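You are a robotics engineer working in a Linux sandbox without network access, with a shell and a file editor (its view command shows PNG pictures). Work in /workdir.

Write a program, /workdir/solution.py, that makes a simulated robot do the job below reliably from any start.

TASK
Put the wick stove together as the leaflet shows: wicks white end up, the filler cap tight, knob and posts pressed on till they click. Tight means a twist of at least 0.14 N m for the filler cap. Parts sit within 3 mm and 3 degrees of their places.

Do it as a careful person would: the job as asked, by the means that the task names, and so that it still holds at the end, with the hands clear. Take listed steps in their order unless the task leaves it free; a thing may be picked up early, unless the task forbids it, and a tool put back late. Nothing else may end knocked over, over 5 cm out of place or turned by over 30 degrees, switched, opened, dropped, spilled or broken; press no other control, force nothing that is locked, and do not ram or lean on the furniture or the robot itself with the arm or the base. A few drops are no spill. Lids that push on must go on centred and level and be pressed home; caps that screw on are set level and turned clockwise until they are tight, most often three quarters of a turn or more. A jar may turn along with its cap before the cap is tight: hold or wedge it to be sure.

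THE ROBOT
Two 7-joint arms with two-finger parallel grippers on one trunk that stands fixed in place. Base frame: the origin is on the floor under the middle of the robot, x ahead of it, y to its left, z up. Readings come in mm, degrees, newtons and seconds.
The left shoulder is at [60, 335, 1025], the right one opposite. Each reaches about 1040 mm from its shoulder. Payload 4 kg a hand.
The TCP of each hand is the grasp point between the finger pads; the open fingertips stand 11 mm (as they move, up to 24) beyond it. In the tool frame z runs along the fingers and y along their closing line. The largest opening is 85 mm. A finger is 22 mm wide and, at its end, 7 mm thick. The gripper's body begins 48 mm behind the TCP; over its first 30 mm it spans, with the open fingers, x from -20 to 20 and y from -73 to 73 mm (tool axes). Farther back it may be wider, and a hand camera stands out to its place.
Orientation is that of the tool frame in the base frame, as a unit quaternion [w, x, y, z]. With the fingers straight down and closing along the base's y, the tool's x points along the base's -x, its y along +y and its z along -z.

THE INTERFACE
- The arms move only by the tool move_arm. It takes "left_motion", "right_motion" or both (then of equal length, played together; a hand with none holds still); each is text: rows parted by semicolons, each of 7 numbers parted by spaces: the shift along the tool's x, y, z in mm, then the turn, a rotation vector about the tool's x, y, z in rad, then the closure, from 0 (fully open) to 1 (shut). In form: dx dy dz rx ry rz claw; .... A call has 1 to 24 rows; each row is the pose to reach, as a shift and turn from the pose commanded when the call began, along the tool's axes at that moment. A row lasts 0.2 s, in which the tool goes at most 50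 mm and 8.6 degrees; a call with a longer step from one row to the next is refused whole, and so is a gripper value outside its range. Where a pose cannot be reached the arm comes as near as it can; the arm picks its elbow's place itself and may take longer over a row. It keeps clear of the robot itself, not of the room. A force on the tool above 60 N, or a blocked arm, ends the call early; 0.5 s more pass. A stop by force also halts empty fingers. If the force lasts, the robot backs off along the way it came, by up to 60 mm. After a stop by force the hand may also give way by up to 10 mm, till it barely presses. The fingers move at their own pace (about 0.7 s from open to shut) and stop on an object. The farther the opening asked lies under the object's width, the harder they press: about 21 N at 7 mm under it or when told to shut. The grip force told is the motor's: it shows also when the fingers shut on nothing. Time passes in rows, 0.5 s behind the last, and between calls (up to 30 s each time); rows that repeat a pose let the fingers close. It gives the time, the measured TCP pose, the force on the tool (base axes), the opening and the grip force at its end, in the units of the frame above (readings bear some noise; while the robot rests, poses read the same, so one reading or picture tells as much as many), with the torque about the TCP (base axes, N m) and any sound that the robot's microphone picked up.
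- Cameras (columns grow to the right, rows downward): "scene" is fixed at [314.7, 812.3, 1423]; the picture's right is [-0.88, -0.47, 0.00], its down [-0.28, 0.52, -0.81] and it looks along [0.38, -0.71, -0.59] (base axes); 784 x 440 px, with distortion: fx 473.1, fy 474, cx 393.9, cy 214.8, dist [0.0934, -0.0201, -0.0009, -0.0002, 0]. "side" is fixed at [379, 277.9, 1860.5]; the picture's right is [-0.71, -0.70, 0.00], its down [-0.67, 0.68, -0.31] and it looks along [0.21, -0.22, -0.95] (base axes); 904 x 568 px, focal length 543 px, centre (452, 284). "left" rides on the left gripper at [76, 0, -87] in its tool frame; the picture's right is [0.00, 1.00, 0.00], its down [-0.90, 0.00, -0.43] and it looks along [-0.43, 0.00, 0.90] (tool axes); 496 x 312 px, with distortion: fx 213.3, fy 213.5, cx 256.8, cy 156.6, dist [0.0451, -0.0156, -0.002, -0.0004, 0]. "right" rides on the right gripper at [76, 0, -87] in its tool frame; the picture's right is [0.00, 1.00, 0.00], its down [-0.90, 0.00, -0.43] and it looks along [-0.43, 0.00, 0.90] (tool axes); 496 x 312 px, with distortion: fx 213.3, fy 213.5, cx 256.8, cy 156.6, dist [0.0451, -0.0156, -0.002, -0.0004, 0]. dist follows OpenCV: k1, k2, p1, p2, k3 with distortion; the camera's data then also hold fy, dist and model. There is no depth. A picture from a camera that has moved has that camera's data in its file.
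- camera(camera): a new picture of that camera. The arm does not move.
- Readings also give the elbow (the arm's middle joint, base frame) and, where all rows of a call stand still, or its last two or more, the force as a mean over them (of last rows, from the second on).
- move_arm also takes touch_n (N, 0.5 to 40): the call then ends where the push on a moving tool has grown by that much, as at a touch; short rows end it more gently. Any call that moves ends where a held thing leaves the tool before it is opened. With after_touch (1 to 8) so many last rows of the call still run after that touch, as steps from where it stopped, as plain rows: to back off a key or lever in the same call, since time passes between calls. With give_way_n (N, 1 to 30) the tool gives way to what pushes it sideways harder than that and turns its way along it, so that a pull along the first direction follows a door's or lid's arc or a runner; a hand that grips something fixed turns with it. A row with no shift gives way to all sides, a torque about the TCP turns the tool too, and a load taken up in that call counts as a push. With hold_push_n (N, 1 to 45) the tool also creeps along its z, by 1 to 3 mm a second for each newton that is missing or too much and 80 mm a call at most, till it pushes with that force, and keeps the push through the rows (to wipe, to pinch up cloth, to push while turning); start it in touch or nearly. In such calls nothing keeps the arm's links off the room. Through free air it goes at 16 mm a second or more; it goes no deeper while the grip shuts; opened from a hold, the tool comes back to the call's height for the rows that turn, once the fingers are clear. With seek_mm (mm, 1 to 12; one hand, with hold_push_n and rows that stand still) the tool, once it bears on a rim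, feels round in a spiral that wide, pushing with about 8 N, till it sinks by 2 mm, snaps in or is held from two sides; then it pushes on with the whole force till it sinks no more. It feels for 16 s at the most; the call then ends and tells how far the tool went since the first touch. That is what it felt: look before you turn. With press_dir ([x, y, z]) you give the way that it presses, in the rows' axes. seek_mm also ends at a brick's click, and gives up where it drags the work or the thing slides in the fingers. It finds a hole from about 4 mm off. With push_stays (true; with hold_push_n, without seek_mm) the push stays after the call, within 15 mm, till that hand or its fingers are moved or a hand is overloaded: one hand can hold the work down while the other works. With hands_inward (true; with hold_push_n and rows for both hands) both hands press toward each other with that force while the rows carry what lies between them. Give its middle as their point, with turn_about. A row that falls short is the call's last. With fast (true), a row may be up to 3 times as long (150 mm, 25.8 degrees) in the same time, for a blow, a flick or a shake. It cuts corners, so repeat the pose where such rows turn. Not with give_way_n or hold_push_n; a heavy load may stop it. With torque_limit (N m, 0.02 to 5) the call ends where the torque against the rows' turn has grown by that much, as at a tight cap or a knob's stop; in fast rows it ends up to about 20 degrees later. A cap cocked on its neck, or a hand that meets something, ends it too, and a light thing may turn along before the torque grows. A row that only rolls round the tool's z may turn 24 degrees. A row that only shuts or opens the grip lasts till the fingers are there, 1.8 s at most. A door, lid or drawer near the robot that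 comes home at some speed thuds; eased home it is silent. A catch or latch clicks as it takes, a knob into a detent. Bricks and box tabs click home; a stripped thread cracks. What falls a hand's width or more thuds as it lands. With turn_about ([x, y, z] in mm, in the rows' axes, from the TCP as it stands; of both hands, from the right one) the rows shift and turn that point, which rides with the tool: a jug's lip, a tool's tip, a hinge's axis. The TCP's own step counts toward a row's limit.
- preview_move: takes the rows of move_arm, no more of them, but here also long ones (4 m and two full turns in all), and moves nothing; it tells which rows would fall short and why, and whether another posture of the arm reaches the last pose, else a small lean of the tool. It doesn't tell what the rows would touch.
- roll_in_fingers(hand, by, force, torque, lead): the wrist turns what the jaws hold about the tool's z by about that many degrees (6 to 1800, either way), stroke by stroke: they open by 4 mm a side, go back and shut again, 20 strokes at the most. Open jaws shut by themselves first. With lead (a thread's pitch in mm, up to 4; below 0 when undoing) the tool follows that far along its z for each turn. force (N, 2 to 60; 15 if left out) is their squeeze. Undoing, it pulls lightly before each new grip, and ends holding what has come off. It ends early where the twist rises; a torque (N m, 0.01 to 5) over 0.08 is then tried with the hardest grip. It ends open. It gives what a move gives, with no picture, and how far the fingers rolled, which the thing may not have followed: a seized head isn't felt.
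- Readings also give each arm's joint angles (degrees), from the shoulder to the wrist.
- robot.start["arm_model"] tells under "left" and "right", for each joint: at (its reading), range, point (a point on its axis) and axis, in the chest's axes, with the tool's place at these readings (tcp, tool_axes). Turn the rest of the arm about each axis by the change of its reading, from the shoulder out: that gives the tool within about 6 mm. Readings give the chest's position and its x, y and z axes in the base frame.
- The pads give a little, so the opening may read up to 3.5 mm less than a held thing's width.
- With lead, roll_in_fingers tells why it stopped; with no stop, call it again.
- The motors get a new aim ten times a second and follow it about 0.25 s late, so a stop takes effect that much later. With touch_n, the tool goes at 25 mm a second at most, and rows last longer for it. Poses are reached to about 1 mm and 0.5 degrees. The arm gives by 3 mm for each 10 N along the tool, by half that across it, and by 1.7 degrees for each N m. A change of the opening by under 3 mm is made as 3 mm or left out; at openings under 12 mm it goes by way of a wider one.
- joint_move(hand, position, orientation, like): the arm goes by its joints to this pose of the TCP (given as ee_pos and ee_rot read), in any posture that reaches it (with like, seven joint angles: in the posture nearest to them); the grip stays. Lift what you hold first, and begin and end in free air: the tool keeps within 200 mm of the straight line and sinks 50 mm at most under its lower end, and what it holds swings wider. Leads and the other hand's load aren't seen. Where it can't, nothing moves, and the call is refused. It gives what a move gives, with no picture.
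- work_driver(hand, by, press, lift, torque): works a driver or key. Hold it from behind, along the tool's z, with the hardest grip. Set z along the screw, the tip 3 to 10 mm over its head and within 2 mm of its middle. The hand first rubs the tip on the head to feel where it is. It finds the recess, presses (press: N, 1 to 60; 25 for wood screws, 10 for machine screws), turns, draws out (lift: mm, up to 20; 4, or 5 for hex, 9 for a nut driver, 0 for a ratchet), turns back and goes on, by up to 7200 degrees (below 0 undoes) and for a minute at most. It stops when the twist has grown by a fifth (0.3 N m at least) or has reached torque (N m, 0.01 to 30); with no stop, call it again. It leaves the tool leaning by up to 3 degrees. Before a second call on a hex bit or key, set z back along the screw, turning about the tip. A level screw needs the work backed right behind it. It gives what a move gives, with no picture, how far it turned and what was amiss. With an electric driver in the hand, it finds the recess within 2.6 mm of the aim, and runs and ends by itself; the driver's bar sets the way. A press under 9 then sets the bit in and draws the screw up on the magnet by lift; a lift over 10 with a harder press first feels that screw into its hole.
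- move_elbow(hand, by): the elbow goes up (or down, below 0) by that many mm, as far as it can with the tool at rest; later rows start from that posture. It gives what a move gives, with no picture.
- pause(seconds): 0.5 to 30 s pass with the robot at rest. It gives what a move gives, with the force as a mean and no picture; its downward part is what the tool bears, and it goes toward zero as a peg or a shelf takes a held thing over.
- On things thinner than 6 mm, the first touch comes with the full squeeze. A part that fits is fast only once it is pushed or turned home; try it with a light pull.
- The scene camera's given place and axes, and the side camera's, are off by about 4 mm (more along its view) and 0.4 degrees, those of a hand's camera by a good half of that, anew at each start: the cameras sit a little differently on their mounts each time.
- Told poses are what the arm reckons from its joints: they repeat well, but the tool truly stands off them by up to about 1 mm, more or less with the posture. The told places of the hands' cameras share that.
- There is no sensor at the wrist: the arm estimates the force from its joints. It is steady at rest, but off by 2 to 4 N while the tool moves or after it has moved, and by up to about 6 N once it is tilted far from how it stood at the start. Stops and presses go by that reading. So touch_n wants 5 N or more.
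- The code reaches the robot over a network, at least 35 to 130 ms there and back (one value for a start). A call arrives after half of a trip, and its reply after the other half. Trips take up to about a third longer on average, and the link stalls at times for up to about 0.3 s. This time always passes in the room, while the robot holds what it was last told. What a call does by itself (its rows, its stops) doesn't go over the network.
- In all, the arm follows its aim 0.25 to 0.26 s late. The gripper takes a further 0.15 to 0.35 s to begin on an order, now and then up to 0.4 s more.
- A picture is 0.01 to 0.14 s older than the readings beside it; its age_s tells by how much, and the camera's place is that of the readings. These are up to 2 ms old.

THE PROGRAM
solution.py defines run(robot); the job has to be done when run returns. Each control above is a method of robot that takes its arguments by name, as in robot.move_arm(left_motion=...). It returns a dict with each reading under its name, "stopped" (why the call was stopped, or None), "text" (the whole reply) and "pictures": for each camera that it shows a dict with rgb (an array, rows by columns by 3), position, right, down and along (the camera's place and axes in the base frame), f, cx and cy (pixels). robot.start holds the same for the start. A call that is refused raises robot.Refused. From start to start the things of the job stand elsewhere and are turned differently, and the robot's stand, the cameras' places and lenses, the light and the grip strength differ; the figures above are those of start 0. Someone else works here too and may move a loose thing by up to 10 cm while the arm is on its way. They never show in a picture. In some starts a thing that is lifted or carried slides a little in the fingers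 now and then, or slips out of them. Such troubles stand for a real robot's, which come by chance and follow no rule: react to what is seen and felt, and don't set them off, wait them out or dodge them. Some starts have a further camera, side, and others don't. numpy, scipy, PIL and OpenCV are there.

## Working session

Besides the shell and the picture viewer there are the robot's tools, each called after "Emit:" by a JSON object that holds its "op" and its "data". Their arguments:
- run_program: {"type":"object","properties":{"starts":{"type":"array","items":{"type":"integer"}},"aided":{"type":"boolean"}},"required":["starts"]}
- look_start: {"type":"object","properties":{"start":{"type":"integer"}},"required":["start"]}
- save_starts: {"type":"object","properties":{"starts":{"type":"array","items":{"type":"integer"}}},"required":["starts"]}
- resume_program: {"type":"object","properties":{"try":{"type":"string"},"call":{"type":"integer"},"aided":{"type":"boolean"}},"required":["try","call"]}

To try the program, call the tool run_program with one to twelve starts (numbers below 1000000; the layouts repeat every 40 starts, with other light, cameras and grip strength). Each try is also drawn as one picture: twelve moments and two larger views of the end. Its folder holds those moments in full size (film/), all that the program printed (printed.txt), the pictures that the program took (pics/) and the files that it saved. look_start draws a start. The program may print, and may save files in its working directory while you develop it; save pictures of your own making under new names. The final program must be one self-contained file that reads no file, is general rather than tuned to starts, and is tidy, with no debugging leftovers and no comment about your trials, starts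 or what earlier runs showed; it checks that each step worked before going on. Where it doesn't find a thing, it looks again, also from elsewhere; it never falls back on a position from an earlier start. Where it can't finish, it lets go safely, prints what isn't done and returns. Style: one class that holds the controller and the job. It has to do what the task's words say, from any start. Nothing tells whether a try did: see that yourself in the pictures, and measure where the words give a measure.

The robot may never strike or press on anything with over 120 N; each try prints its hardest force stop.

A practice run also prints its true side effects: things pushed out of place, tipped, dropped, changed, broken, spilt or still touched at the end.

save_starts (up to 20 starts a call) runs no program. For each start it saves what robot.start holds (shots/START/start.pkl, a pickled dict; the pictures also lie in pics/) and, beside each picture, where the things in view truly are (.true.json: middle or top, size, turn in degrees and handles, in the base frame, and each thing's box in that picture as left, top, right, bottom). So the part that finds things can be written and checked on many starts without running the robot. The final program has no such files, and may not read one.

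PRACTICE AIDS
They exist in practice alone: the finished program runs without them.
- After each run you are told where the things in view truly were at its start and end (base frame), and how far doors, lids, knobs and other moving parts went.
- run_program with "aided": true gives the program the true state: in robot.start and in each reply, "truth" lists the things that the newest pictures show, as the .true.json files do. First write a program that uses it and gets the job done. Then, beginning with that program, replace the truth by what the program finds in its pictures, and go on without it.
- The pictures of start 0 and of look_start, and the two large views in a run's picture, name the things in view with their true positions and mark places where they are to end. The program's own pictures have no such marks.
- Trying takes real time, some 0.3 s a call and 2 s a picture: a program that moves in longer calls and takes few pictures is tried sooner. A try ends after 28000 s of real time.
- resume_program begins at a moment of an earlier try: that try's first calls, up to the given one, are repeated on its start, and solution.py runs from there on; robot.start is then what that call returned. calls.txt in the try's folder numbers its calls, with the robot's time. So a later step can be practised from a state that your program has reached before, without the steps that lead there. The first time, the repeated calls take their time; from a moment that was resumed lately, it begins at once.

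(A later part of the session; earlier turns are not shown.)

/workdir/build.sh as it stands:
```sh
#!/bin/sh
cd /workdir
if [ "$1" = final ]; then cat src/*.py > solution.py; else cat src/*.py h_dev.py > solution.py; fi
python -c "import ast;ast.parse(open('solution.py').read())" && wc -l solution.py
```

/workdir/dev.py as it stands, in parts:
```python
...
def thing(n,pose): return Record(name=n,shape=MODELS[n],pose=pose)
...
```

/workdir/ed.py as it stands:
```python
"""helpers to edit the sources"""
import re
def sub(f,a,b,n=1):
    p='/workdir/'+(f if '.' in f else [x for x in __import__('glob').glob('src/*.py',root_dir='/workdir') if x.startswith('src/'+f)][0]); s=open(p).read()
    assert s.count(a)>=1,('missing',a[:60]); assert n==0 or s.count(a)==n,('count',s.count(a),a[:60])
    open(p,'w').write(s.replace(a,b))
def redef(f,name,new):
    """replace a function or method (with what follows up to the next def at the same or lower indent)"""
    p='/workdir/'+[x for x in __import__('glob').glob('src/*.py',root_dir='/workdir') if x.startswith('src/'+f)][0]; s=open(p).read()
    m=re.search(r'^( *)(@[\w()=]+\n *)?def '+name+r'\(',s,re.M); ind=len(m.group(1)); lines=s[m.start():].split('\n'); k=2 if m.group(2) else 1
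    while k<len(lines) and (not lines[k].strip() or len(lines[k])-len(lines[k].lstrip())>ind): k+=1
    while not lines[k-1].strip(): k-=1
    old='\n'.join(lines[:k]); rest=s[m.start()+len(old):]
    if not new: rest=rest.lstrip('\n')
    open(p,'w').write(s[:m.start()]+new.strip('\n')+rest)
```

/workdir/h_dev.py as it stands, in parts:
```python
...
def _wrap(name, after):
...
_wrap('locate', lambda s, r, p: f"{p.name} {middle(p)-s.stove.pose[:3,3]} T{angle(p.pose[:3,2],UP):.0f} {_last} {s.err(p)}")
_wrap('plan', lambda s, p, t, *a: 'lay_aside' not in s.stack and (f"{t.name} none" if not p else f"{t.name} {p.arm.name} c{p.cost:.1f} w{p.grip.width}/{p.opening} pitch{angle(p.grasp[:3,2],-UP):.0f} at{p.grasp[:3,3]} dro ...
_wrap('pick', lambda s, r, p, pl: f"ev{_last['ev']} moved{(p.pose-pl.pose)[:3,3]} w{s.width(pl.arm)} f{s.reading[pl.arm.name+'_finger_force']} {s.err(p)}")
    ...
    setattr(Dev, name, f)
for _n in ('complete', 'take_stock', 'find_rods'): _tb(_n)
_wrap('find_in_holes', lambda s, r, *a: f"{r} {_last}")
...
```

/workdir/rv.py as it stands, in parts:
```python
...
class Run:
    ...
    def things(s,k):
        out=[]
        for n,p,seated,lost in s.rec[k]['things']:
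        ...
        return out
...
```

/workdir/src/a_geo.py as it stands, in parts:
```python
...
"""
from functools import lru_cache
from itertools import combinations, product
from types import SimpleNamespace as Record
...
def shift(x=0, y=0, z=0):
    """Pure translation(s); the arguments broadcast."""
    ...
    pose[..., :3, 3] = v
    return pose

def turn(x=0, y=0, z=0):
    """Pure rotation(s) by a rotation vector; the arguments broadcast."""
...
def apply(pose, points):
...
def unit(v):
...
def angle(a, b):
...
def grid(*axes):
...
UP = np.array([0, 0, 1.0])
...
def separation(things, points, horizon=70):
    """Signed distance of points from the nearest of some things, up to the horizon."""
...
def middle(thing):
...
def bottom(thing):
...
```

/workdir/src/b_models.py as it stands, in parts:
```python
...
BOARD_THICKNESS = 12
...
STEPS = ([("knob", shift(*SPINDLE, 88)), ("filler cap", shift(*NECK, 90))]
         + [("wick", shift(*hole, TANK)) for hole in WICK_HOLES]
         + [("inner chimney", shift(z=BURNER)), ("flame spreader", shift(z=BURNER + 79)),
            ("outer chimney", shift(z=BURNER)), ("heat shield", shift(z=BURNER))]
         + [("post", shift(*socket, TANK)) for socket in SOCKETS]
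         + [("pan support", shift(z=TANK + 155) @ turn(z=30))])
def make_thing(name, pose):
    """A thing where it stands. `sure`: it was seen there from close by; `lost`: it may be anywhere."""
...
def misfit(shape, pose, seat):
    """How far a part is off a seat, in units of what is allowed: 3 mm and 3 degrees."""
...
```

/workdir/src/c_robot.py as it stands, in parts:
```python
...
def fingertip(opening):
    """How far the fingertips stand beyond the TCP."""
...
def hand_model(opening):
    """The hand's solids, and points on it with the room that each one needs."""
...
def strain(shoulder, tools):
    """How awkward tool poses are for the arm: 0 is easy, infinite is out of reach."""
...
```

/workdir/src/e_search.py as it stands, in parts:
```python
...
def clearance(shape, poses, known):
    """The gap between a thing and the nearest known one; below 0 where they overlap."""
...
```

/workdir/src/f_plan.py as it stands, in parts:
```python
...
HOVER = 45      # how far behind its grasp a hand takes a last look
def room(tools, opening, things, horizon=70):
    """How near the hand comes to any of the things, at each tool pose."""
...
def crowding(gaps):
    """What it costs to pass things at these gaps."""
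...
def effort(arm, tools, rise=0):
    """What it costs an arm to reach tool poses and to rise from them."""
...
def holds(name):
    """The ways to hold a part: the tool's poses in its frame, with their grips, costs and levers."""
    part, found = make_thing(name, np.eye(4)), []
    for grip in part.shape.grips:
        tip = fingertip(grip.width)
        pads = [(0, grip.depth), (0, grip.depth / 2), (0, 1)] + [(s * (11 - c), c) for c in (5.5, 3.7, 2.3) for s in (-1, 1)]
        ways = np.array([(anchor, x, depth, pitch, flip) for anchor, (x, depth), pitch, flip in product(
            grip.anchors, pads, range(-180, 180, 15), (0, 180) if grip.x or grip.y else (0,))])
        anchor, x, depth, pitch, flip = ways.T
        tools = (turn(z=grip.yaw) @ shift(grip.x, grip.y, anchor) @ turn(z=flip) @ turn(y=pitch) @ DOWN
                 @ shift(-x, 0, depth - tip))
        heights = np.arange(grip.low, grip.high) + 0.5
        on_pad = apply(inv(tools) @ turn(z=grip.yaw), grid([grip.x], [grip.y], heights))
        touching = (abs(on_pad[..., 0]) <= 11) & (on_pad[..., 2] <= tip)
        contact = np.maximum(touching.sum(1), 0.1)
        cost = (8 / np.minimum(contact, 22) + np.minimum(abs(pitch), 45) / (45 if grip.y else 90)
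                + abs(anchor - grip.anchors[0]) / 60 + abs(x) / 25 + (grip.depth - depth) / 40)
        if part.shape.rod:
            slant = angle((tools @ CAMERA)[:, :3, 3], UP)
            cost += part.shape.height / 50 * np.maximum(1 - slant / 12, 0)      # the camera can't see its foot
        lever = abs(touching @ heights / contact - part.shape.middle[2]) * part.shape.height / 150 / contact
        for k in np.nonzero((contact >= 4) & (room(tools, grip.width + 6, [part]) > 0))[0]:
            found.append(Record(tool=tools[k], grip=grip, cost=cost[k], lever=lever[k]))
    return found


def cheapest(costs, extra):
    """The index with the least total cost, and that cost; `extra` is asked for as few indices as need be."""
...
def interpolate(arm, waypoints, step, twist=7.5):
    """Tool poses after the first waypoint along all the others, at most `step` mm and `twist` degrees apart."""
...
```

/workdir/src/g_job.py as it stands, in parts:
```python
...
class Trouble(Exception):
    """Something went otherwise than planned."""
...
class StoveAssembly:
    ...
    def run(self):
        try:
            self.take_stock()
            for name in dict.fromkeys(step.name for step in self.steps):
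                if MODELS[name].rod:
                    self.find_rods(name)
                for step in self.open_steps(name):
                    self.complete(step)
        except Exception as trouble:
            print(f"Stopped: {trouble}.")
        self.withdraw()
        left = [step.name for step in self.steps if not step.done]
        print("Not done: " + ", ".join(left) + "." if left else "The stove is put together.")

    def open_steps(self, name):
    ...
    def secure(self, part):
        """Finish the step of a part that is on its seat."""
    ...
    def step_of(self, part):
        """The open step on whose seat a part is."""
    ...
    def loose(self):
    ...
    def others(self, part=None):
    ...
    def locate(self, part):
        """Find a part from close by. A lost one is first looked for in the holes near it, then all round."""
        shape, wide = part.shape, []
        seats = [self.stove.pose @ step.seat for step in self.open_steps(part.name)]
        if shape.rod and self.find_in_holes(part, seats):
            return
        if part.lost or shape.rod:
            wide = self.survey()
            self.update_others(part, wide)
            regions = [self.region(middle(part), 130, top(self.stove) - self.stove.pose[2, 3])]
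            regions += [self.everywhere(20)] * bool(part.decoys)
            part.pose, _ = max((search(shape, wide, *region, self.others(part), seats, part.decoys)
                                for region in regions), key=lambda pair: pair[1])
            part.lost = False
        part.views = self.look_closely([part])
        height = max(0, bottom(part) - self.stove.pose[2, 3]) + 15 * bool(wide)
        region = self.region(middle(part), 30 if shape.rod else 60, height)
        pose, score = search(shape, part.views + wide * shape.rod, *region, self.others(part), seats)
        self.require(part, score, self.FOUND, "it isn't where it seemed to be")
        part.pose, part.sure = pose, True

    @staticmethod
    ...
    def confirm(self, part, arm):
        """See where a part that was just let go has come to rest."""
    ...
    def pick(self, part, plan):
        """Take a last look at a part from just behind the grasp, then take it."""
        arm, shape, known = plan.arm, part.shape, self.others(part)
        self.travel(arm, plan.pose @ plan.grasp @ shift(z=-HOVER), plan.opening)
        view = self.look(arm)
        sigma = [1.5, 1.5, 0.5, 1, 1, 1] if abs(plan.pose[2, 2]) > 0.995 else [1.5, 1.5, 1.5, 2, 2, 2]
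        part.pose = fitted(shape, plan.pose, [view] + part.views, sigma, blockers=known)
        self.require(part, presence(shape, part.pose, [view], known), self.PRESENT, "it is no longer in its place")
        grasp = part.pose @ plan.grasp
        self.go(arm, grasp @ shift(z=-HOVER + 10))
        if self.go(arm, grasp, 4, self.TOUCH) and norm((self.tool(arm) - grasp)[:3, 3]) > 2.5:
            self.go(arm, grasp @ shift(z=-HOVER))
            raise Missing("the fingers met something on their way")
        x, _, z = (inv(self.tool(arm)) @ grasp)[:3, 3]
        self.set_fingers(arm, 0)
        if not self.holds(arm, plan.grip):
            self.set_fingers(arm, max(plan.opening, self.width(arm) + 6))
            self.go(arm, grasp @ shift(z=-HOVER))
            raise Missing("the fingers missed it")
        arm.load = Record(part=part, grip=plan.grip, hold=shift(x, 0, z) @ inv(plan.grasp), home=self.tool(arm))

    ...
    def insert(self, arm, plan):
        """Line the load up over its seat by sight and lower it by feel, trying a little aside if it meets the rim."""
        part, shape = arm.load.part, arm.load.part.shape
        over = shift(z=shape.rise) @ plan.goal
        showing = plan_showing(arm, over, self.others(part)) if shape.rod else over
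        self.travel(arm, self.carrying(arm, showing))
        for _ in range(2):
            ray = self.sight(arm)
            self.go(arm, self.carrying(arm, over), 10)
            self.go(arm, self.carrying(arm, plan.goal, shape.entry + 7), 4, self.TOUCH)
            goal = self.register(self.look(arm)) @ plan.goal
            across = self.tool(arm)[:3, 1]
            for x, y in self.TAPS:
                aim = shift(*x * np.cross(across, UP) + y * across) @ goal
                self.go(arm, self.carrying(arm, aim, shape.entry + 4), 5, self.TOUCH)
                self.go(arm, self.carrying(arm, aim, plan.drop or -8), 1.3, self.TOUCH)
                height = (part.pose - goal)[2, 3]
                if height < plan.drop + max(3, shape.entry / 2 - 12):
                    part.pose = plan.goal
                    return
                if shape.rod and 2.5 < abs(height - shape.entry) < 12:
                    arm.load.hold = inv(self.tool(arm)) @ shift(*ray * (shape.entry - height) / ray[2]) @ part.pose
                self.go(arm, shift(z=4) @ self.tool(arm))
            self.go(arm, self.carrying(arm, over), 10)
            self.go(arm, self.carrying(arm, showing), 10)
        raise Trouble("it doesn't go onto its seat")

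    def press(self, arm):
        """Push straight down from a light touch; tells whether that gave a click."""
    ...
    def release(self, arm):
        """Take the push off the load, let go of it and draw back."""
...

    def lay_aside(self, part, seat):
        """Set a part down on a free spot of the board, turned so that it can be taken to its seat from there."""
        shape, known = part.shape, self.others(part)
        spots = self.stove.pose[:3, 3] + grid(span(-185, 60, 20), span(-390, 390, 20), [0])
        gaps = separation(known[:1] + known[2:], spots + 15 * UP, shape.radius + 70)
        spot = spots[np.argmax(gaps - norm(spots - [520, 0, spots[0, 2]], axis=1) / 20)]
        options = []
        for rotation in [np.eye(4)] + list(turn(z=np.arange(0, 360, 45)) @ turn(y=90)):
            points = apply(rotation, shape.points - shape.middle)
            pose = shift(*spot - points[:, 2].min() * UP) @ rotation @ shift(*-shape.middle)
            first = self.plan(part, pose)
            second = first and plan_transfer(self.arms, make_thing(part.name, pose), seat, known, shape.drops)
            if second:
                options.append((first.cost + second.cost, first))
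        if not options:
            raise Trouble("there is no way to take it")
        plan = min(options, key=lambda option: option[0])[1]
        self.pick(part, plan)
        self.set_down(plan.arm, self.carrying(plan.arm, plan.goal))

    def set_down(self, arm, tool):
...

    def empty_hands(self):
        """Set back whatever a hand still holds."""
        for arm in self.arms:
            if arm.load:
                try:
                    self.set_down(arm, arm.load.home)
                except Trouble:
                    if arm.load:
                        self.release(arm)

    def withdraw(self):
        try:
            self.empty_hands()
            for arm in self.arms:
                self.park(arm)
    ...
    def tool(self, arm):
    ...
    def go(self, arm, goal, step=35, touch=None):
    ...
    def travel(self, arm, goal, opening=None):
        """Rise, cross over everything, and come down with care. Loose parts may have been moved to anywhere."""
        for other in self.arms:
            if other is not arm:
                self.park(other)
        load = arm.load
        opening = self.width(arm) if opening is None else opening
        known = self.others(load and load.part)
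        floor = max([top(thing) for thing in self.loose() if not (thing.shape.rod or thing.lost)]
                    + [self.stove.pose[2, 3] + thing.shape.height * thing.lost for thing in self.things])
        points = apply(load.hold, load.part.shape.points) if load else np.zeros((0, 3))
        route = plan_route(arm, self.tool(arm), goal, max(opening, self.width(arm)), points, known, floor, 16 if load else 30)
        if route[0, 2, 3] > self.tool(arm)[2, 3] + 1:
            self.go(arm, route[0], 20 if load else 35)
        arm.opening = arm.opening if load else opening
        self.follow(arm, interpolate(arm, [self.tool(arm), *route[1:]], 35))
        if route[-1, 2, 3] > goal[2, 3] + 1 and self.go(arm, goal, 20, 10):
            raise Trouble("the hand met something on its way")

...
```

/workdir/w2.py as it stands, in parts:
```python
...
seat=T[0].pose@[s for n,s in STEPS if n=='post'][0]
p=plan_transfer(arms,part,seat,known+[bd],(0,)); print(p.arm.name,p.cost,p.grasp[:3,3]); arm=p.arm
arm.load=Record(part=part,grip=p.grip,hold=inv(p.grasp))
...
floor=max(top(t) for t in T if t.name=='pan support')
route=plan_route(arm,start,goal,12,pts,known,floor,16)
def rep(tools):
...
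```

```bash
cd /workdir && for s in 7 18; do echo == $s; grep -v -E "^\S+ +(register|sight|tap False|confirm|pick ev|press )" runs/021_start$s/log.txt | grep -v "plan wick.* c[01]\." | cut -c1-190 | head -70; done
```

```text
== 7
26/10 take_stock S[713.1 129.9 741.4] yaw-0.1  cpu69
35/12  locate knob [ -69.5 -509.3   -3.5] T0 {'ev': 0, 's': 0.52} err[-1.4  0.6 -0.2] T0/0
35/12  plan knob right c1.4 w26/42 pitch15 at[-2.6 -4.5 28.5] drop0
51/15    tap True z88.6 F[0.9, 0.5, 0.2]
52/15    ! ['heard: snap']
65/18  locate filler cap [-129.9  443.6    3.3] T27 {'ev': 0.39, 's': 0.34} err[-0.2 -0.4  0.7] T27/27
65/18  plan filler cap left c0.9 w30/46 pitch15 at[ 2.1 -3.7 24.9] drop0
82/21    tap True z88.0 F[-1.9, 0.9, 1.1]
142/23    ! ['stopped: the twist at the wrist rose to the torque asked for']
145/23    ! ['stopped: the twist at the wrist rose to the torque asked for']
148/23    ! ['stopped: the twist at the wrist rose to the torque asked for']
152/24  tighten done
159/26 locate wick rack [-159.6  236.1   32.1] T0 {'ev': 0.24, 's': 0.37} 
296/59    ! ['heard: thud', 'stopped in row 5 (left hand): the held thing left the tool']
296/59 TROUBLE bring>insert>travel it slipped out of the fingers {'ev': 0.37, 's': 0.37}
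296/59   find_in_holes False {'ev': 0.37, 's': 0.37}
323/69  locate wick [-72.6 225.5   6.4] T85 {'ev': 0.37, 's': 0.71} err[ 0.5 -0.6 -0.3] T85/86 cpu37
323/69  plan wick none
332/70 TROUBLE bring>lay_aside>pick the fingers missed it {'ev': 0.27, 's': 0.71}
351/74   find_in_holes False {'ev': 0.21, 's': 0.71}
378/84  locate wick [-73.1 227.    6.1] T85 {'ev': 0.21, 's': 0.74} err[-0.1 -0.1 -0.6] T85/86 cpu37
378/84  plan wick none
392/85  lay_aside done
392/85   find_in_holes False {'ev': 0.32, 's': 0.74}
419/95  locate wick [-184.9 -328.6    3.9] T90 {'ev': 0.32, 's': 0.6} err[-0.8  1.3 -0.8] T90/90 cpu42
419/95  plan wick none
419/95 TROUBLE bring there is no way to take it {'ev': 0.32, 's': 0.6}
419/95   find_in_holes False {'ev': 0.32, 's': 0.6}
448/105  locate wick [-185.  -331.2    3.5] T90 {'ev': 0.32, 's': 0.62} err[-0.9 -1.3 -1.1] T90/90 cpu49
448/105  plan wick none
461/106  lay_aside done
461/106   find_in_holes False {'ev': 0.52, 's': 0.62}
489/116  locate wick [-184.6 -330.7    3.8] T90 {'ev': 0.52, 's': 0.65} err[ 2.5  0.2 -0.8] T90/90 cpu44
489/116  plan wick none
489/116 TROUBLE bring there is no way to take it {'ev': 0.52, 's': 0.65}
489/116   find_in_holes False {'ev': 0.52, 's': 0.65}
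518/126  locate wick [-188.9 -329.6    3.6] T90 {'ev': 0.52, 's': 0.59} err[-1.8  1.3 -1. ] T90/90 cpu40
518/126  plan wick none
526/127    ! ['heard: thud', 'stopped in row 8 (right hand): the held thing left the tool']
526/127 TROUBLE bring>lay_aside>travel it slipped out of the fingers {'ev': 0.8, 's': 0.59}
526/127   find_in_holes False {'ev': 0.8, 's': 0.59}
554/137  locate wick [-185.5 -330.9    3.4] T90 {'ev': 0.8, 's': 0.63} err[ 2.6 -0.  -1.2] T90/90 cpu46
554/137  plan wick none
564/138    ! ['stopped in row 3 (right hand): the held thing left the tool']
564/138 TROUBLE bring>lay_aside>travel it slipped out of the fingers {'ev': 0.44, 's': 0.63}
564/138   find_in_holes False {'ev': 0.44, 's': 0.63}
593/148  locate wick [-183.7 -327.1    3.8] T90 {'ev': 0.44, 's': 0.67} err[ 1.4  0.8 -0.9] T90/90 cpu52
593/148  plan wick none
606/149  lay_aside done cpu7
606/149   find_in_holes False {'ev': 0.41, 's': 0.67}
634/159  locate wick [-182.4 -329.4    3.9] T90 {'ev': 0.41, 's': 0.63} err[ 1.6 -0.5 -0.8] T90/90 cpu50
634/159  plan wick none
634/159 TROUBLE bring there is no way to take it {'ev': 0.41, 's': 0.63}
634/159   find_in_holes False {'ev': 0.41, 's': 0.63}
663/169  locate wick [-185.6 -329.2    3.4] T90 {'ev': 0.41, 's': 0.66} err[-1.5 -0.3 -1.2] T90/90 cpu53
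663/169  plan wick none
663/169 TROUBLE bring>lay_aside there is no way to take it {'ev': 0.41, 's': 0.66}
663/169   find_in_holes False {'ev': 0.41, 's': 0.66}
691/179  locate wick [-183.6 -328.1    3.6] T90 {'ev': 0.41, 's': 0.6} err[ 0.4  0.8 -1. ] T90/90 cpu51
691/179  plan wick none
704/180  lay_aside done cpu7
704/180   find_in_holes False {'ev': 0.41, 's': 0.6}
733/190  locate wick [-187.6 -330.2    3.7] T90 {'ev': 0.41, 's': 0.65} err[-1.5  0.6 -0.9] T90/90 cpu52
733/190  plan wick none
733/190 TROUBLE bring there is no way to take it {'ev': 0.41, 's': 0.65}
733/190   find_in_holes False {'ev': 0.41, 's': 0.65}
761/200  locate wick [-184.2 -330.8    4. ] T90 {'ev': 0.41, 's': 0.6} err[ 1.9  0.1 -0.6] T90/90 cpu50
761/200  plan wick right c6.2 w7.6/23.6 pitch60 at[  0.  -23.3  58.4] drop26
785/206  locate inner chimney [ -91.2 -221.3   42.4] T0 {'ev': 0.24, 's': 0.44} err[-1.1 -0.4 -0.2] T0/0
785/206  plan inner chimney left c0.8 w58/74 pitch15 at[-1.1  1.1 76. ] drop0
== 18
26/10 take_stock S[563.6 -19.6 742.6] yaw0.0  cpu66
33/12  locate knob [-221.8 -219.2    8.6] T0 {'ev': 0, 's': 0.48} err[-1.2  0.2  1.2] T0/0
33/12  plan knob left c1.2 w26/42 pitch0 at[ 0.  -0.  25.7] drop0
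49/15    tap True z88.1 F[1.9, 1.3, 3.4]
50/15    ! ['heard: snap']
60/18  locate filler cap [-151.7  426.9    7.9] T0 {'ev': 0.35, 's': 0.27} err[-0.  -0.3  0.5] T0/0
60/18  plan filler cap left c1.1 w30/46 pitch15 at[-5.   1.3 28.3] drop0
69/19 TROUBLE bring>pick the fingers missed it {'ev': 0.32, 's': 0.27}
97/29  locate filler cap [-142.9  331.6    8.2] T0 {'ev': 0.32, 's': 0.41} err[-0.2 -0.   0.8] T0/0 cpu22
97/29  plan filler cap left c1.2 w30/46 pitch15 at[-1.3 -5.  28.3] drop0
113/32    tap True z89.0 F[0.4, -0.3, 1.1]
174/34    ! ['stopped: the twist at the wrist rose to the torque asked for']
177/34    ! ['stopped: the twist at the wrist rose to the torque asked for']
180/34    ! ['stopped: the twist at the wrist rose to the torque asked for']
184/35  tighten done
191/37 locate wick rack [-159.4  235.4   31.6] T0 {'ev': 0.22, 's': 0.35} 
253/54    ! ['stopped in row 7 (right hand): the held thing left the tool']
253/54 TROUBLE bring>insert>travel it slipped out of the fingers {'ev': 0.42, 's': 0.35}
261/56   find_in_holes True {'ev': 0.6, 's': 0.35}
261/56  locate wick [-139.6  217.6   31.9] T0 {'ev': 0.6, 's': 0.35} err[0.1 0.  0.5] T0/0
374/82  locate inner chimney [-185.1  -33.5   42.6] T0 {'ev': 0.21, 's': 0.4} err[-0.5 -0.1  1.2] T0/0
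374/82  plan inner chimney right c0.4 w58/74 pitch0 at[ 0.   0.  76.3] drop0
389/85    tap True z106.6 F[-0.6, 1.5, 1.3]
399/88  locate flame spreader [-166.8 -397.9   12.9] T0 {'ev': 0.3, 's': 0.4} err[-0.3  0.4  0.5] T0/0
399/88  plan flame spreader right c1.0 w12/28 pitch15 at[ 4.5 -2.6 38. ] drop0
414/91    tap True z185.3 F[0.6, -0.2, 2.0]
421/94  locate outer chimney [ 168.5 -196.9   39. ] T9 {'ev': 0.2, 's': 0.33} err[ 0.   0.4 -0.4] T9/9
421/94  plan outer chimney right c2.2 w2/18 pitch30 at[-45.7  17.2  97.9] drop0
428/95    ! ['stopped in row 5 (right hand): the held thing left the tool']
428/95 TROUBLE bring>insert>travel it slipped out of the fingers {'ev': 0.23, 's': 0.33}
453/105  locate outer chimney [ 172.7 -184.3   37.1] T2 {'ev': 0.23, 's': 0.2} err[ 4.1  1.  -2.3] T2/9 cpu22
453/105  plan outer chimney right c1.4 w2/18 pitch0 at[-48.2   0.  100. ] drop0
469/108    tap True z105.0 F[1.2, 0.9, 2.6]
477/111  locate heat shield [  55.2 -345.7   51.5] T0 {'ev': 0.29, 's': 0.39} err[-0.2 -0.2  0.1] T0/0
477/111  plan heat shield right c0.9 w2/18 pitch0 at[ 31.7 -54.9 119.5] drop0
491/114    tap True z105.9 F[-0.1, 1.5, 2.7]
498/117 locate post rack [ -60.  -350.3   81.9] T0 {'ev': 0.23, 's': 0.23} 
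518/125  plan post right c1.0 w12/28 pitch15 at[  1.3  -2.3 147.8] drop0
532/128    tap True z65.9 F[0.4, 0.5, 1.6]
535/128    tap True z77.6 F[-0.7, 2.2, 2.7]
538/128    tap True z77.7 F[0.6, 1.9, 2.0]
541/128    tap True z77.8 F[-0.5, 3.9, -0.2]
544/128    tap True z77.8 F[0.1, 2.5, 1.1]
547/128    tap True z77.8 F[-1.7, 1.6, 1.2]
550/128    tap True z77.6 F[1.0, 0.1, 0.5]
559/130    tap True z78.4 F[0.9, -0.5, 2.4]
562/130    tap True z78.4 F[3.0, -0.1, -0.4]
565/130    tap True z78.4 F[-0.2, 0.8, 2.4]
568/130    tap True z78.4 F[0.2, 1.8, 2.0]
571/130    tap True z78.5 F[1.6, -0.2, 0.6]
574/130    tap True z78.4 F[1.3, 3.0, 1.8]
577/130    tap True z78.7 F[0.5, 2.4, 1.5]
580/130 TROUBLE bring>insert it doesn't go onto its seat {'ev': 0.16, 's': 0.23}
590/132   find_in_holes False {'ev': 0.02, 's': 0.23}
614/142  locate post [  76.5 -160.9    6. ] T90 {'ev': 0.02, 's': 0.59} err[ 3.3 -1.9  0.6] T90/90 cpu66
614/142  plan post none
626/143  lay_aside done
626/143   find_in_holes False {'ev': 0.21, 's': 0.59}
650/153  locate post [-189.3 -192.1    5.9] T90 {'ev': 0.21, 's': 0.79} err[1.6 1.6 0.5] T90/90 cpu55
650/153  plan post left c6.0 w12/28 pitch60 at[ 16.5 -16.5  87.4] drop0
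666/156    tap True z61.6 F[1.2, 1.9, 1.4]
667/156    ! ['heard: snap']
671/157  plan post right c0.7 w12/28 pitch0 at[  0.    0.  148.2] drop0
687/160    tap True z66.6 F[-0.4, 0.3, 1.3]
690/160    tap True z76.5 F[0.2, 0.1, 1.7]
693/160    tap True z76.5 F[0.6, 0.1, 1.3]
696/160    tap True z76.4 F[-0.5, 0.5, 2.5]
699/160    tap True z76.6 F[0.3, -0.5, -0.4]
702/160    tap True z76.6 F[-0.7, 0.1, 1.6]
705/160    tap True z76.4 F[-1.3, 1.6, 1.0]
```

```bash
cd /workdir && cp -r src /tmp/src_021 && cat > /tmp/e1.py <<'E'
import sys; sys.path.insert(0,'/workdir')
from ed import *
sub('a_',"from itertools import combinations, product","from itertools import combinations, islice, product")
sub('f_',"for c in (5.5, 3.7, 2.3) for s","for c in (5.5, 3.6, 2.1) for s")
sub('f_',"cost += part.shape.height / 50 * np","cost += part.shape.height / 110 * np")
redef('f_','plan_transfer','''
def squared_up(thing):
    """A thing's pose; if it is round, turned about its axis so that its y is level."""
    if thing.shape.spin:
        return thing.pose
    x, y, _ = thing.pose[2, :3]
    return thing.pose @ turn(z=np.degrees(np.arctan2(y, x)))


def grasp_options(arms, thing, turns, goals, obstacles):
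    """For each arm and hold, the tool poses at which a thing may be taken and set down, and what each costs."""
    shape, ways = thing.shape, holds(thing.name)
    held = np.array([way.tool for way in ways])[:, None]
    tips = np.array([grid([-11, 11], [-way.grip.width / 2 - 4, way.grip.width / 2 + 4], [fingertip(way.grip.width)])
                     for way in ways])[:, None]
    for arm, end in product(arms, [np.eye(4)] + [shape.flip] * shape.reversible):
        pose = squared_up(thing) @ end
        tools = pose @ turns @ held, goals @ held
        costs = [effort(arm, tools[0], HOVER + 15), effort(arm, tools[1], shape.rise + 10)]
        for cost, poses in zip(costs, tools):
            within = np.isfinite(cost)
            cost[within] += np.where(separation(obstacles, apply(poses, tips)[within], 1).min(1) < 0.6, np.inf, 0)
        lean = max(np.hypot(*pose[:2, 2]), np.hypot(*goals[0, :2, 2]))
        for k, way in enumerate(ways):
            base = way.cost + lean * way.lever + 0.3 * arm.parked
            yield Record(bound=base + costs[0][k].min() + costs[1][k].min(), base=base, arm=arm, pose=pose,
                         grip=way.grip, picks=tools[0][k], places=tools[1][k], costs=[cost[k] for cost in costs])


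def transfers(arms, thing, target, obstacles, drops):
    """The ways to take a thing and to let it go at one of the heights `drops` over a target, the best first."""
    turns = turn(z=np.arange(0, 360, thing.shape.spin or 15))
    goals, heights = np.concatenate([target @ turns] * len(drops)), np.repeat(drops, len(turns))
    options = grasp_options(arms, thing, turns, shift(z=heights) @ goals, obstacles)
    backs, ready = shift(z=-np.array([0, HOVER / 2, HOVER])), []
    for option in sorted((option for option in options if option.bound < np.inf), key=lambda one: one.bound)[:300]:
        while ready and ready[0].cost <= option.bound:
            yield ready.pop(0)
        grip, here = option.grip, make_thing(thing.name, option.pose)

        def near_pick(opening):
            return lambda k: np.maximum(
                crowding(room(option.picks[k, None] @ backs, opening, obstacles).min(1)),
                crowding(4 + room(option.picks[k, None] @ backs, opening, [here]).min(1)))

        def near_place(k):
            tools = option.places[k, None]
            path = np.concatenate([tools @ backs, shift(z=np.array([15, 35])) @ tools], 1)
            return crowding(room(path, grip.release, obstacles).min(1))

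        (pick, pick_cost), opening = min(
            ((cheapest(option.costs[0] + 0.6 * (spare < 16), near_pick(grip.width + spare)), grip.width + spare)
             for spare in (16, 9)), key=lambda pair: pair[0][1])
        place, place_cost = cheapest(option.costs[1] + heights / 30, near_place) if pick is not None else (None, 0)
        if place is not None:
            ready.append(Record(cost=option.base + pick_cost + place_cost, arm=option.arm, grip=grip, opening=opening,
                                pose=option.pose, grasp=inv(option.pose) @ option.picks[pick], drop=heights[place],
                                goal=goals[place] @ inv(turns[pick])))
            ready.sort(key=lambda plan: plan.cost)
    yield from ready


def plan_transfer(arms, thing, target, obstacles, drops=(0,)):
    """The best of those ways for which the whole route is within the arm's reach."""
    for plan in islice(transfers(arms, thing, target, obstacles, drops), 12):
        start, goal = plan.pose @ plan.grasp, shift(z=thing.shape.rise) @ plan.goal @ plan.grasp
        load = apply(inv(plan.grasp), thing.shape.points)
        route = plan_route(plan.arm, start, goal, plan.grip.width, load, obstacles, 0)
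        if strain(plan.arm.shoulder, route).max() < np.inf:
            return plan
    return None
''')
redef('f_','plan_route','''
def plan_route(arm, start, goal, opening, load, obstacles, floor):
    """Poses from over the start to over the goal that keep hand and load well off all things and over the floor."""
    hand, margin = hand_model(round(opening)), 16 if len(load) else 30
    body, needs = np.concatenate([hand.points, load]), np.r_[hand.room, np.zeros(len(load))] + margin
    ceiling = max(map(top, obstacles))

    def lifted(*detour):
        tools = np.concatenate([[start], interpolate(arm, [start, *detour, goal], 20, 10)])
        points = apply(tools, body)
        lowest = (points[..., 2] - needs).min(1)
        least = np.maximum(floor - lowest, 0)
        lifts = np.maximum(ceiling - lowest, least)
        sinking = lifts > least
        while sinking.any():
            gaps = (separation(obstacles, points[sinking] + lifts[sinking, None, None] * UP, 130) - needs).min(1)
            lifts[sinking] = np.maximum(lifts[sinking] - np.maximum(gaps + 4, 0), least[sinking])
            sinking[sinking] = (gaps > 0) & (lifts[sinking] > least[sinking])
        lifts = ndimage.maximum_filter1d(lifts, 3)
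        for first, last in combinations(range(len(lifts)), 2):
            between = slice(first, last + 1)
            lifts[between] = np.maximum(lifts[between], np.linspace(lifts[first], lifts[last], last - first + 1))
        return shift(z=lifts) @ tools

    def cost(tools):
        return tools[:, 2, 3].max() + 1.6 * len(tools) + 40 * np.minimum(strain(arm.shoulder, tools), 10).max()

    routes = [lifted()]
    if strain(arm.shoulder, routes[0]).max() > 1:
        direct, aside = interpolate(arm, [start, goal], 25), unit(np.cross(UP, goal[:3, 3] - start[:3, 3]))
        routes += [lifted(shift(*(off * aside)) @ direct[round(part * (len(direct) - 1))])
                   for part, off in product((0.4, 0.8, 1), (-160, -100, 100, 160))]
    return min(routes, key=cost)
''')
sub('g_',"points, known, floor, 16 if load else 30)","points, known, floor)")
sub('g_','''                for step in self.open_steps(name):
                    self.complete(step)
''','''                while self.open_steps(name):
                    self.complete(name)
''')
redef('g_','complete','''
    def open_seats(self, name):
        return [self.stove.pose @ step.seat for step in self.open_steps(name)]

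    def complete(self, name):
        """Work until one more part of a kind is seen to be fitted, finding it anew after each trouble."""
        for _ in range(self.ATTEMPTS):
            part = min((thing for thing in self.loose() if thing.name == name),
                       key=lambda thing: (thing.setbacks > 2, thing.sure, norm(middle(thing) - middle(self.stove))))
            try:
                self.bring(part)
                return self.secure(part)
            except (Trouble, self.robot.Refused) as trouble:
                print(f"{part.name}: {trouble}.")
                self.empty_hands()
                part.setbacks += 1
                part.sure, part.lost = False, part.lost or isinstance(trouble, Missing) or part.setbacks % 3 == 0
        raise Trouble(f"the {name} could not be fitted")
''')
redef('g_','bring','''
    def bring(self, part):
        """Get a part onto a seat, laying it down in between if it can't be turned upright in one go."""
        if not part.sure:
            self.locate(part)
        if self.step_of(part):
            return
        plan = self.plan_fitting(part, self.others(part))
        if not plan:
            self.lay_aside(part)
            self.locate(part)
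            plan = self.plan_fitting(part, self.others(part))
        if not plan:
            raise Trouble("there is no way to take it")
        self.pick(part, plan)
        self.insert(plan.arm, plan)
        if part.shape.clicks:
            part.fast = self.press(plan.arm)
        self.release(plan.arm)
        self.confirm(part, plan.arm)
''')
sub('g_','''        shape, wide = part.shape, []
        seats = [self.stove.pose @ step.seat for step in self.open_steps(part.name)]
''','''        shape, seats, wide = part.shape, self.open_seats(part.name), []
''')
sub('g_',"        part.pose, part.sure = pose, True\n","        part.pose, part.sure = shift(z=max(0, -clearance(shape, pose, [self.bench]))) @ pose, True\n")
redef('g_','plan','''
    def plan(self, part, target, known, drops=(0,)):
        return (plan_transfer(self.arms, part, target, known + [self.backdrop], drops)
                or plan_transfer(self.arms, part, target, known, drops))

    def plan_fitting(self, part, known):
        """The plan for the first open seat that is easy to get to, or else the best one."""
        plans = []
        for seat in self.open_seats(part.name):
            plans += filter(None, [self.plan(part, seat, known, part.shape.drops)])
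            if plans and plans[-1].cost < 3.5:
                break
        return min(plans, key=lambda plan: plan.cost, default=None)
''')
sub('g_',"def lay_aside(self, part, seat):","def lay_aside(self, part):")
sub('g_','''            first = self.plan(part, pose)
            second = first and plan_transfer(self.arms, make_thing(part.name, pose), seat, known, shape.drops)
''','''            first = self.plan(part, pose, known)
            second = first and self.plan_fitting(make_thing(part.name, pose), known)
''')
sub('g_',"max(3, shape.entry / 2 - 12)","(8 if shape.rod else 3)")
sub('g_','''        x, _, z = (inv(self.tool(arm)) @ grasp)[:3, 3]
''','''        if shape.rod and abs(part.pose[2, 2]) < 0.3:      # it lies, and is pinched best from the ground up
            self.go(arm, shift(z=-4) @ grasp, 1, self.TOUCH)
            self.go(arm, shift(z=0.5) @ self.tool(arm))
        x, _, z = (inv(self.tool(arm)) @ grasp)[:3, 3]
''')
sub('h_dev.py',"_wrap('plan', lambda","_wrap('plan_fitting', lambda")
E
python /tmp/e1.py && ./build.sh && cat > w3.py <<'E'
from rv import *
import time,sys
def state(tag,k):
    R=Run(tag); T=R.things(k); part=T[R.rec[k]['part']]
    arms=[Record(name=n,side=s,shoulder=np.array([60,335*s,1025.]),parked=False,mount=R.d['mount'][n]) for n,s in(('left',1),('right',-1))]
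    J=object.__new__(StoveAssembly); J.arms=arms; J.things=T; J.stove=T[0]; J.bench=T[1]; J.backdrop=make_thing('backdrop',shift(*T[0].pose[:3,3]))
    J.steps=[Record(name=n,seat=s,done=any(t.seated and t.name==n and misfit(t.shape,t.pose,T[0].pose@s)<2 for t in T)) for n,s in STEPS]
    return J,part
def desc(p): return p and f"{p.arm.name} c{p.cost:.1f} o{p.opening} pitch{angle(p.grasp[:3,2],-UP):.0f} at{p.grasp[:3,3]} drop{p.drop}"
if __name__=='__main__':
  for tag,k in [('021_start2',103),('021_start7',70),('021_start7',96),('021_start7',117),('021_start7',160),('021_start7',201),('021_start18',143),('021_start18',154),('021_start11',112)]:
    J,part=state(tag,k); part.lost=False; t0=time.time(); p=J.plan_fitting(part,J.others(part)); print(tag,k,part.name,middle(part)-J.stove.pose[:3,3],part.pose[:3,2],len(J.open_seats(part.name)),desc(p),f'{time.time()-t0:.0f}s')
E
python w3.py
```

```text
1704 solution.py
021_start2 103 post [ -60.13 -308.95   82.1 ] [-0. -0.  1.] 3 left c0.8 o28 pitch15 at[  1.86   1.86 147.84] drop0 1s
021_start7 70 wick [-72.61 225.51   6.36] [1.   0.05 0.08] 2 None 1s
021_start7 96 wick [-184.86 -328.56    3.88] [-1.  0.  0.] 1 left c6.5 o23.6 pitch45 at[21.89  0.   58.3 ] drop26 1s
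021_start7 117 wick [-184.58 -330.67    3.85] [ 0.11 -0.99  0.  ] 1 right c6.5 o23.6 pitch45 at[21.89 -0.   58.3 ] drop26 1s
021_start7 160 wick [-182.44 -329.39    3.85] [ 0.12 -0.99 -0.  ] 1 right c6.5 o23.6 pitch45 at[21.89 -0.   58.3 ] drop26 1s
021_start7 201 wick [-184.22 -330.78    4.05] [ 0.13 -0.99 -0.  ] 1 right c6.4 o23.6 pitch45 at[21.89  0.   58.3 ] drop26 1s
021_start18 143 post [  76.46 -160.9     5.97] [ 0.9  -0.44 -0.  ] 3 None 0s
021_start18 154 post [-189.33 -192.09    5.9 ] [-0.71 -0.71 -0.  ] 3 left c5.6 o28 pitch60 at[21.53 -0.   87.89] drop0 6s
021_start11 112 post [  -7.58 -186.77    5.66] [-0.98 -0.19  0.  ] 3 left c5.7 o28 pitch30 at[16.7   0.   98.13] drop0 21s
```

```bash
cd /workdir && cat > /tmp/e2.py <<'E'
import sys; sys.path.insert(0,'/workdir')
from ed import *
sub('f_',"""    if strain(arm.shoulder, routes[0]).max() > 1:
""","""    climbs = routes[0][:, 2, 3].max() > routes[0][[0, -1], 2, 3].max() + 30
    if (climbs and len(load)) or strain(arm.shoulder, routes[0]).max() > 1:
""")
redef('g_','empty_hands','''
    def empty_hands(self):
        """Set back whatever a hand still holds or, failing that, lower it onto what is under it."""
        for arm in self.arms:
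            with suppress(Trouble):
                if arm.load:
                    self.set_down(arm, arm.load.home)
            with suppress(Trouble):
                if arm.load:
                    drop = bottom(arm.load.part) - bottom(self.stove) + BOARD_THICKNESS
                    self.go(arm, shift(z=-drop) @ self.tool(arm), 4, self.TOUCH)
            if arm.load:
                self.release(arm)
''')
sub('a_',"from functools import","from contextlib import suppress\nfrom functools import")
E
python /tmp/e2.py && ./build.sh && python w3.py | cut -c1-200
```

```text
1709 solution.py
021_start2 103 post [ -60.13 -308.95   82.1 ] [-0. -0.  1.] 3 left c0.8 o28 pitch15 at[  1.86   1.86 147.84] drop0 1s
021_start7 70 wick [-72.61 225.51   6.36] [1.   0.05 0.08] 2 None 1s
021_start7 96 wick [-184.86 -328.56    3.88] [-1.  0.  0.] 1 left c6.5 o23.6 pitch45 at[21.89  0.   58.3 ] drop26 1s
021_start7 117 wick [-184.58 -330.67    3.85] [ 0.11 -0.99  0.  ] 1 right c6.5 o23.6 pitch45 at[21.89 -0.   58.3 ] drop26 1s
021_start7 160 wick [-182.44 -329.39    3.85] [ 0.12 -0.99 -0.  ] 1 right c6.5 o23.6 pitch45 at[21.89 -0.   58.3 ] drop26 1s
021_start7 201 wick [-184.22 -330.78    4.05] [ 0.13 -0.99 -0.  ] 1 right c6.4 o23.6 pitch45 at[21.89  0.   58.3 ] drop26 1s
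021_start18 143 post [  76.46 -160.9     5.97] [ 0.9  -0.44 -0.  ] 3 None 0s
021_start18 154 post [-189.33 -192.09    5.9 ] [-0.71 -0.71 -0.  ] 3 left c5.6 o28 pitch60 at[21.53 -0.   87.89] drop0 6s
021_start11 112 post [  -7.58 -186.77    5.66] [-0.98 -0.19  0.  ] 3 left c5.7 o28 pitch30 at[16.7   0.   98.13] drop0 19s
```

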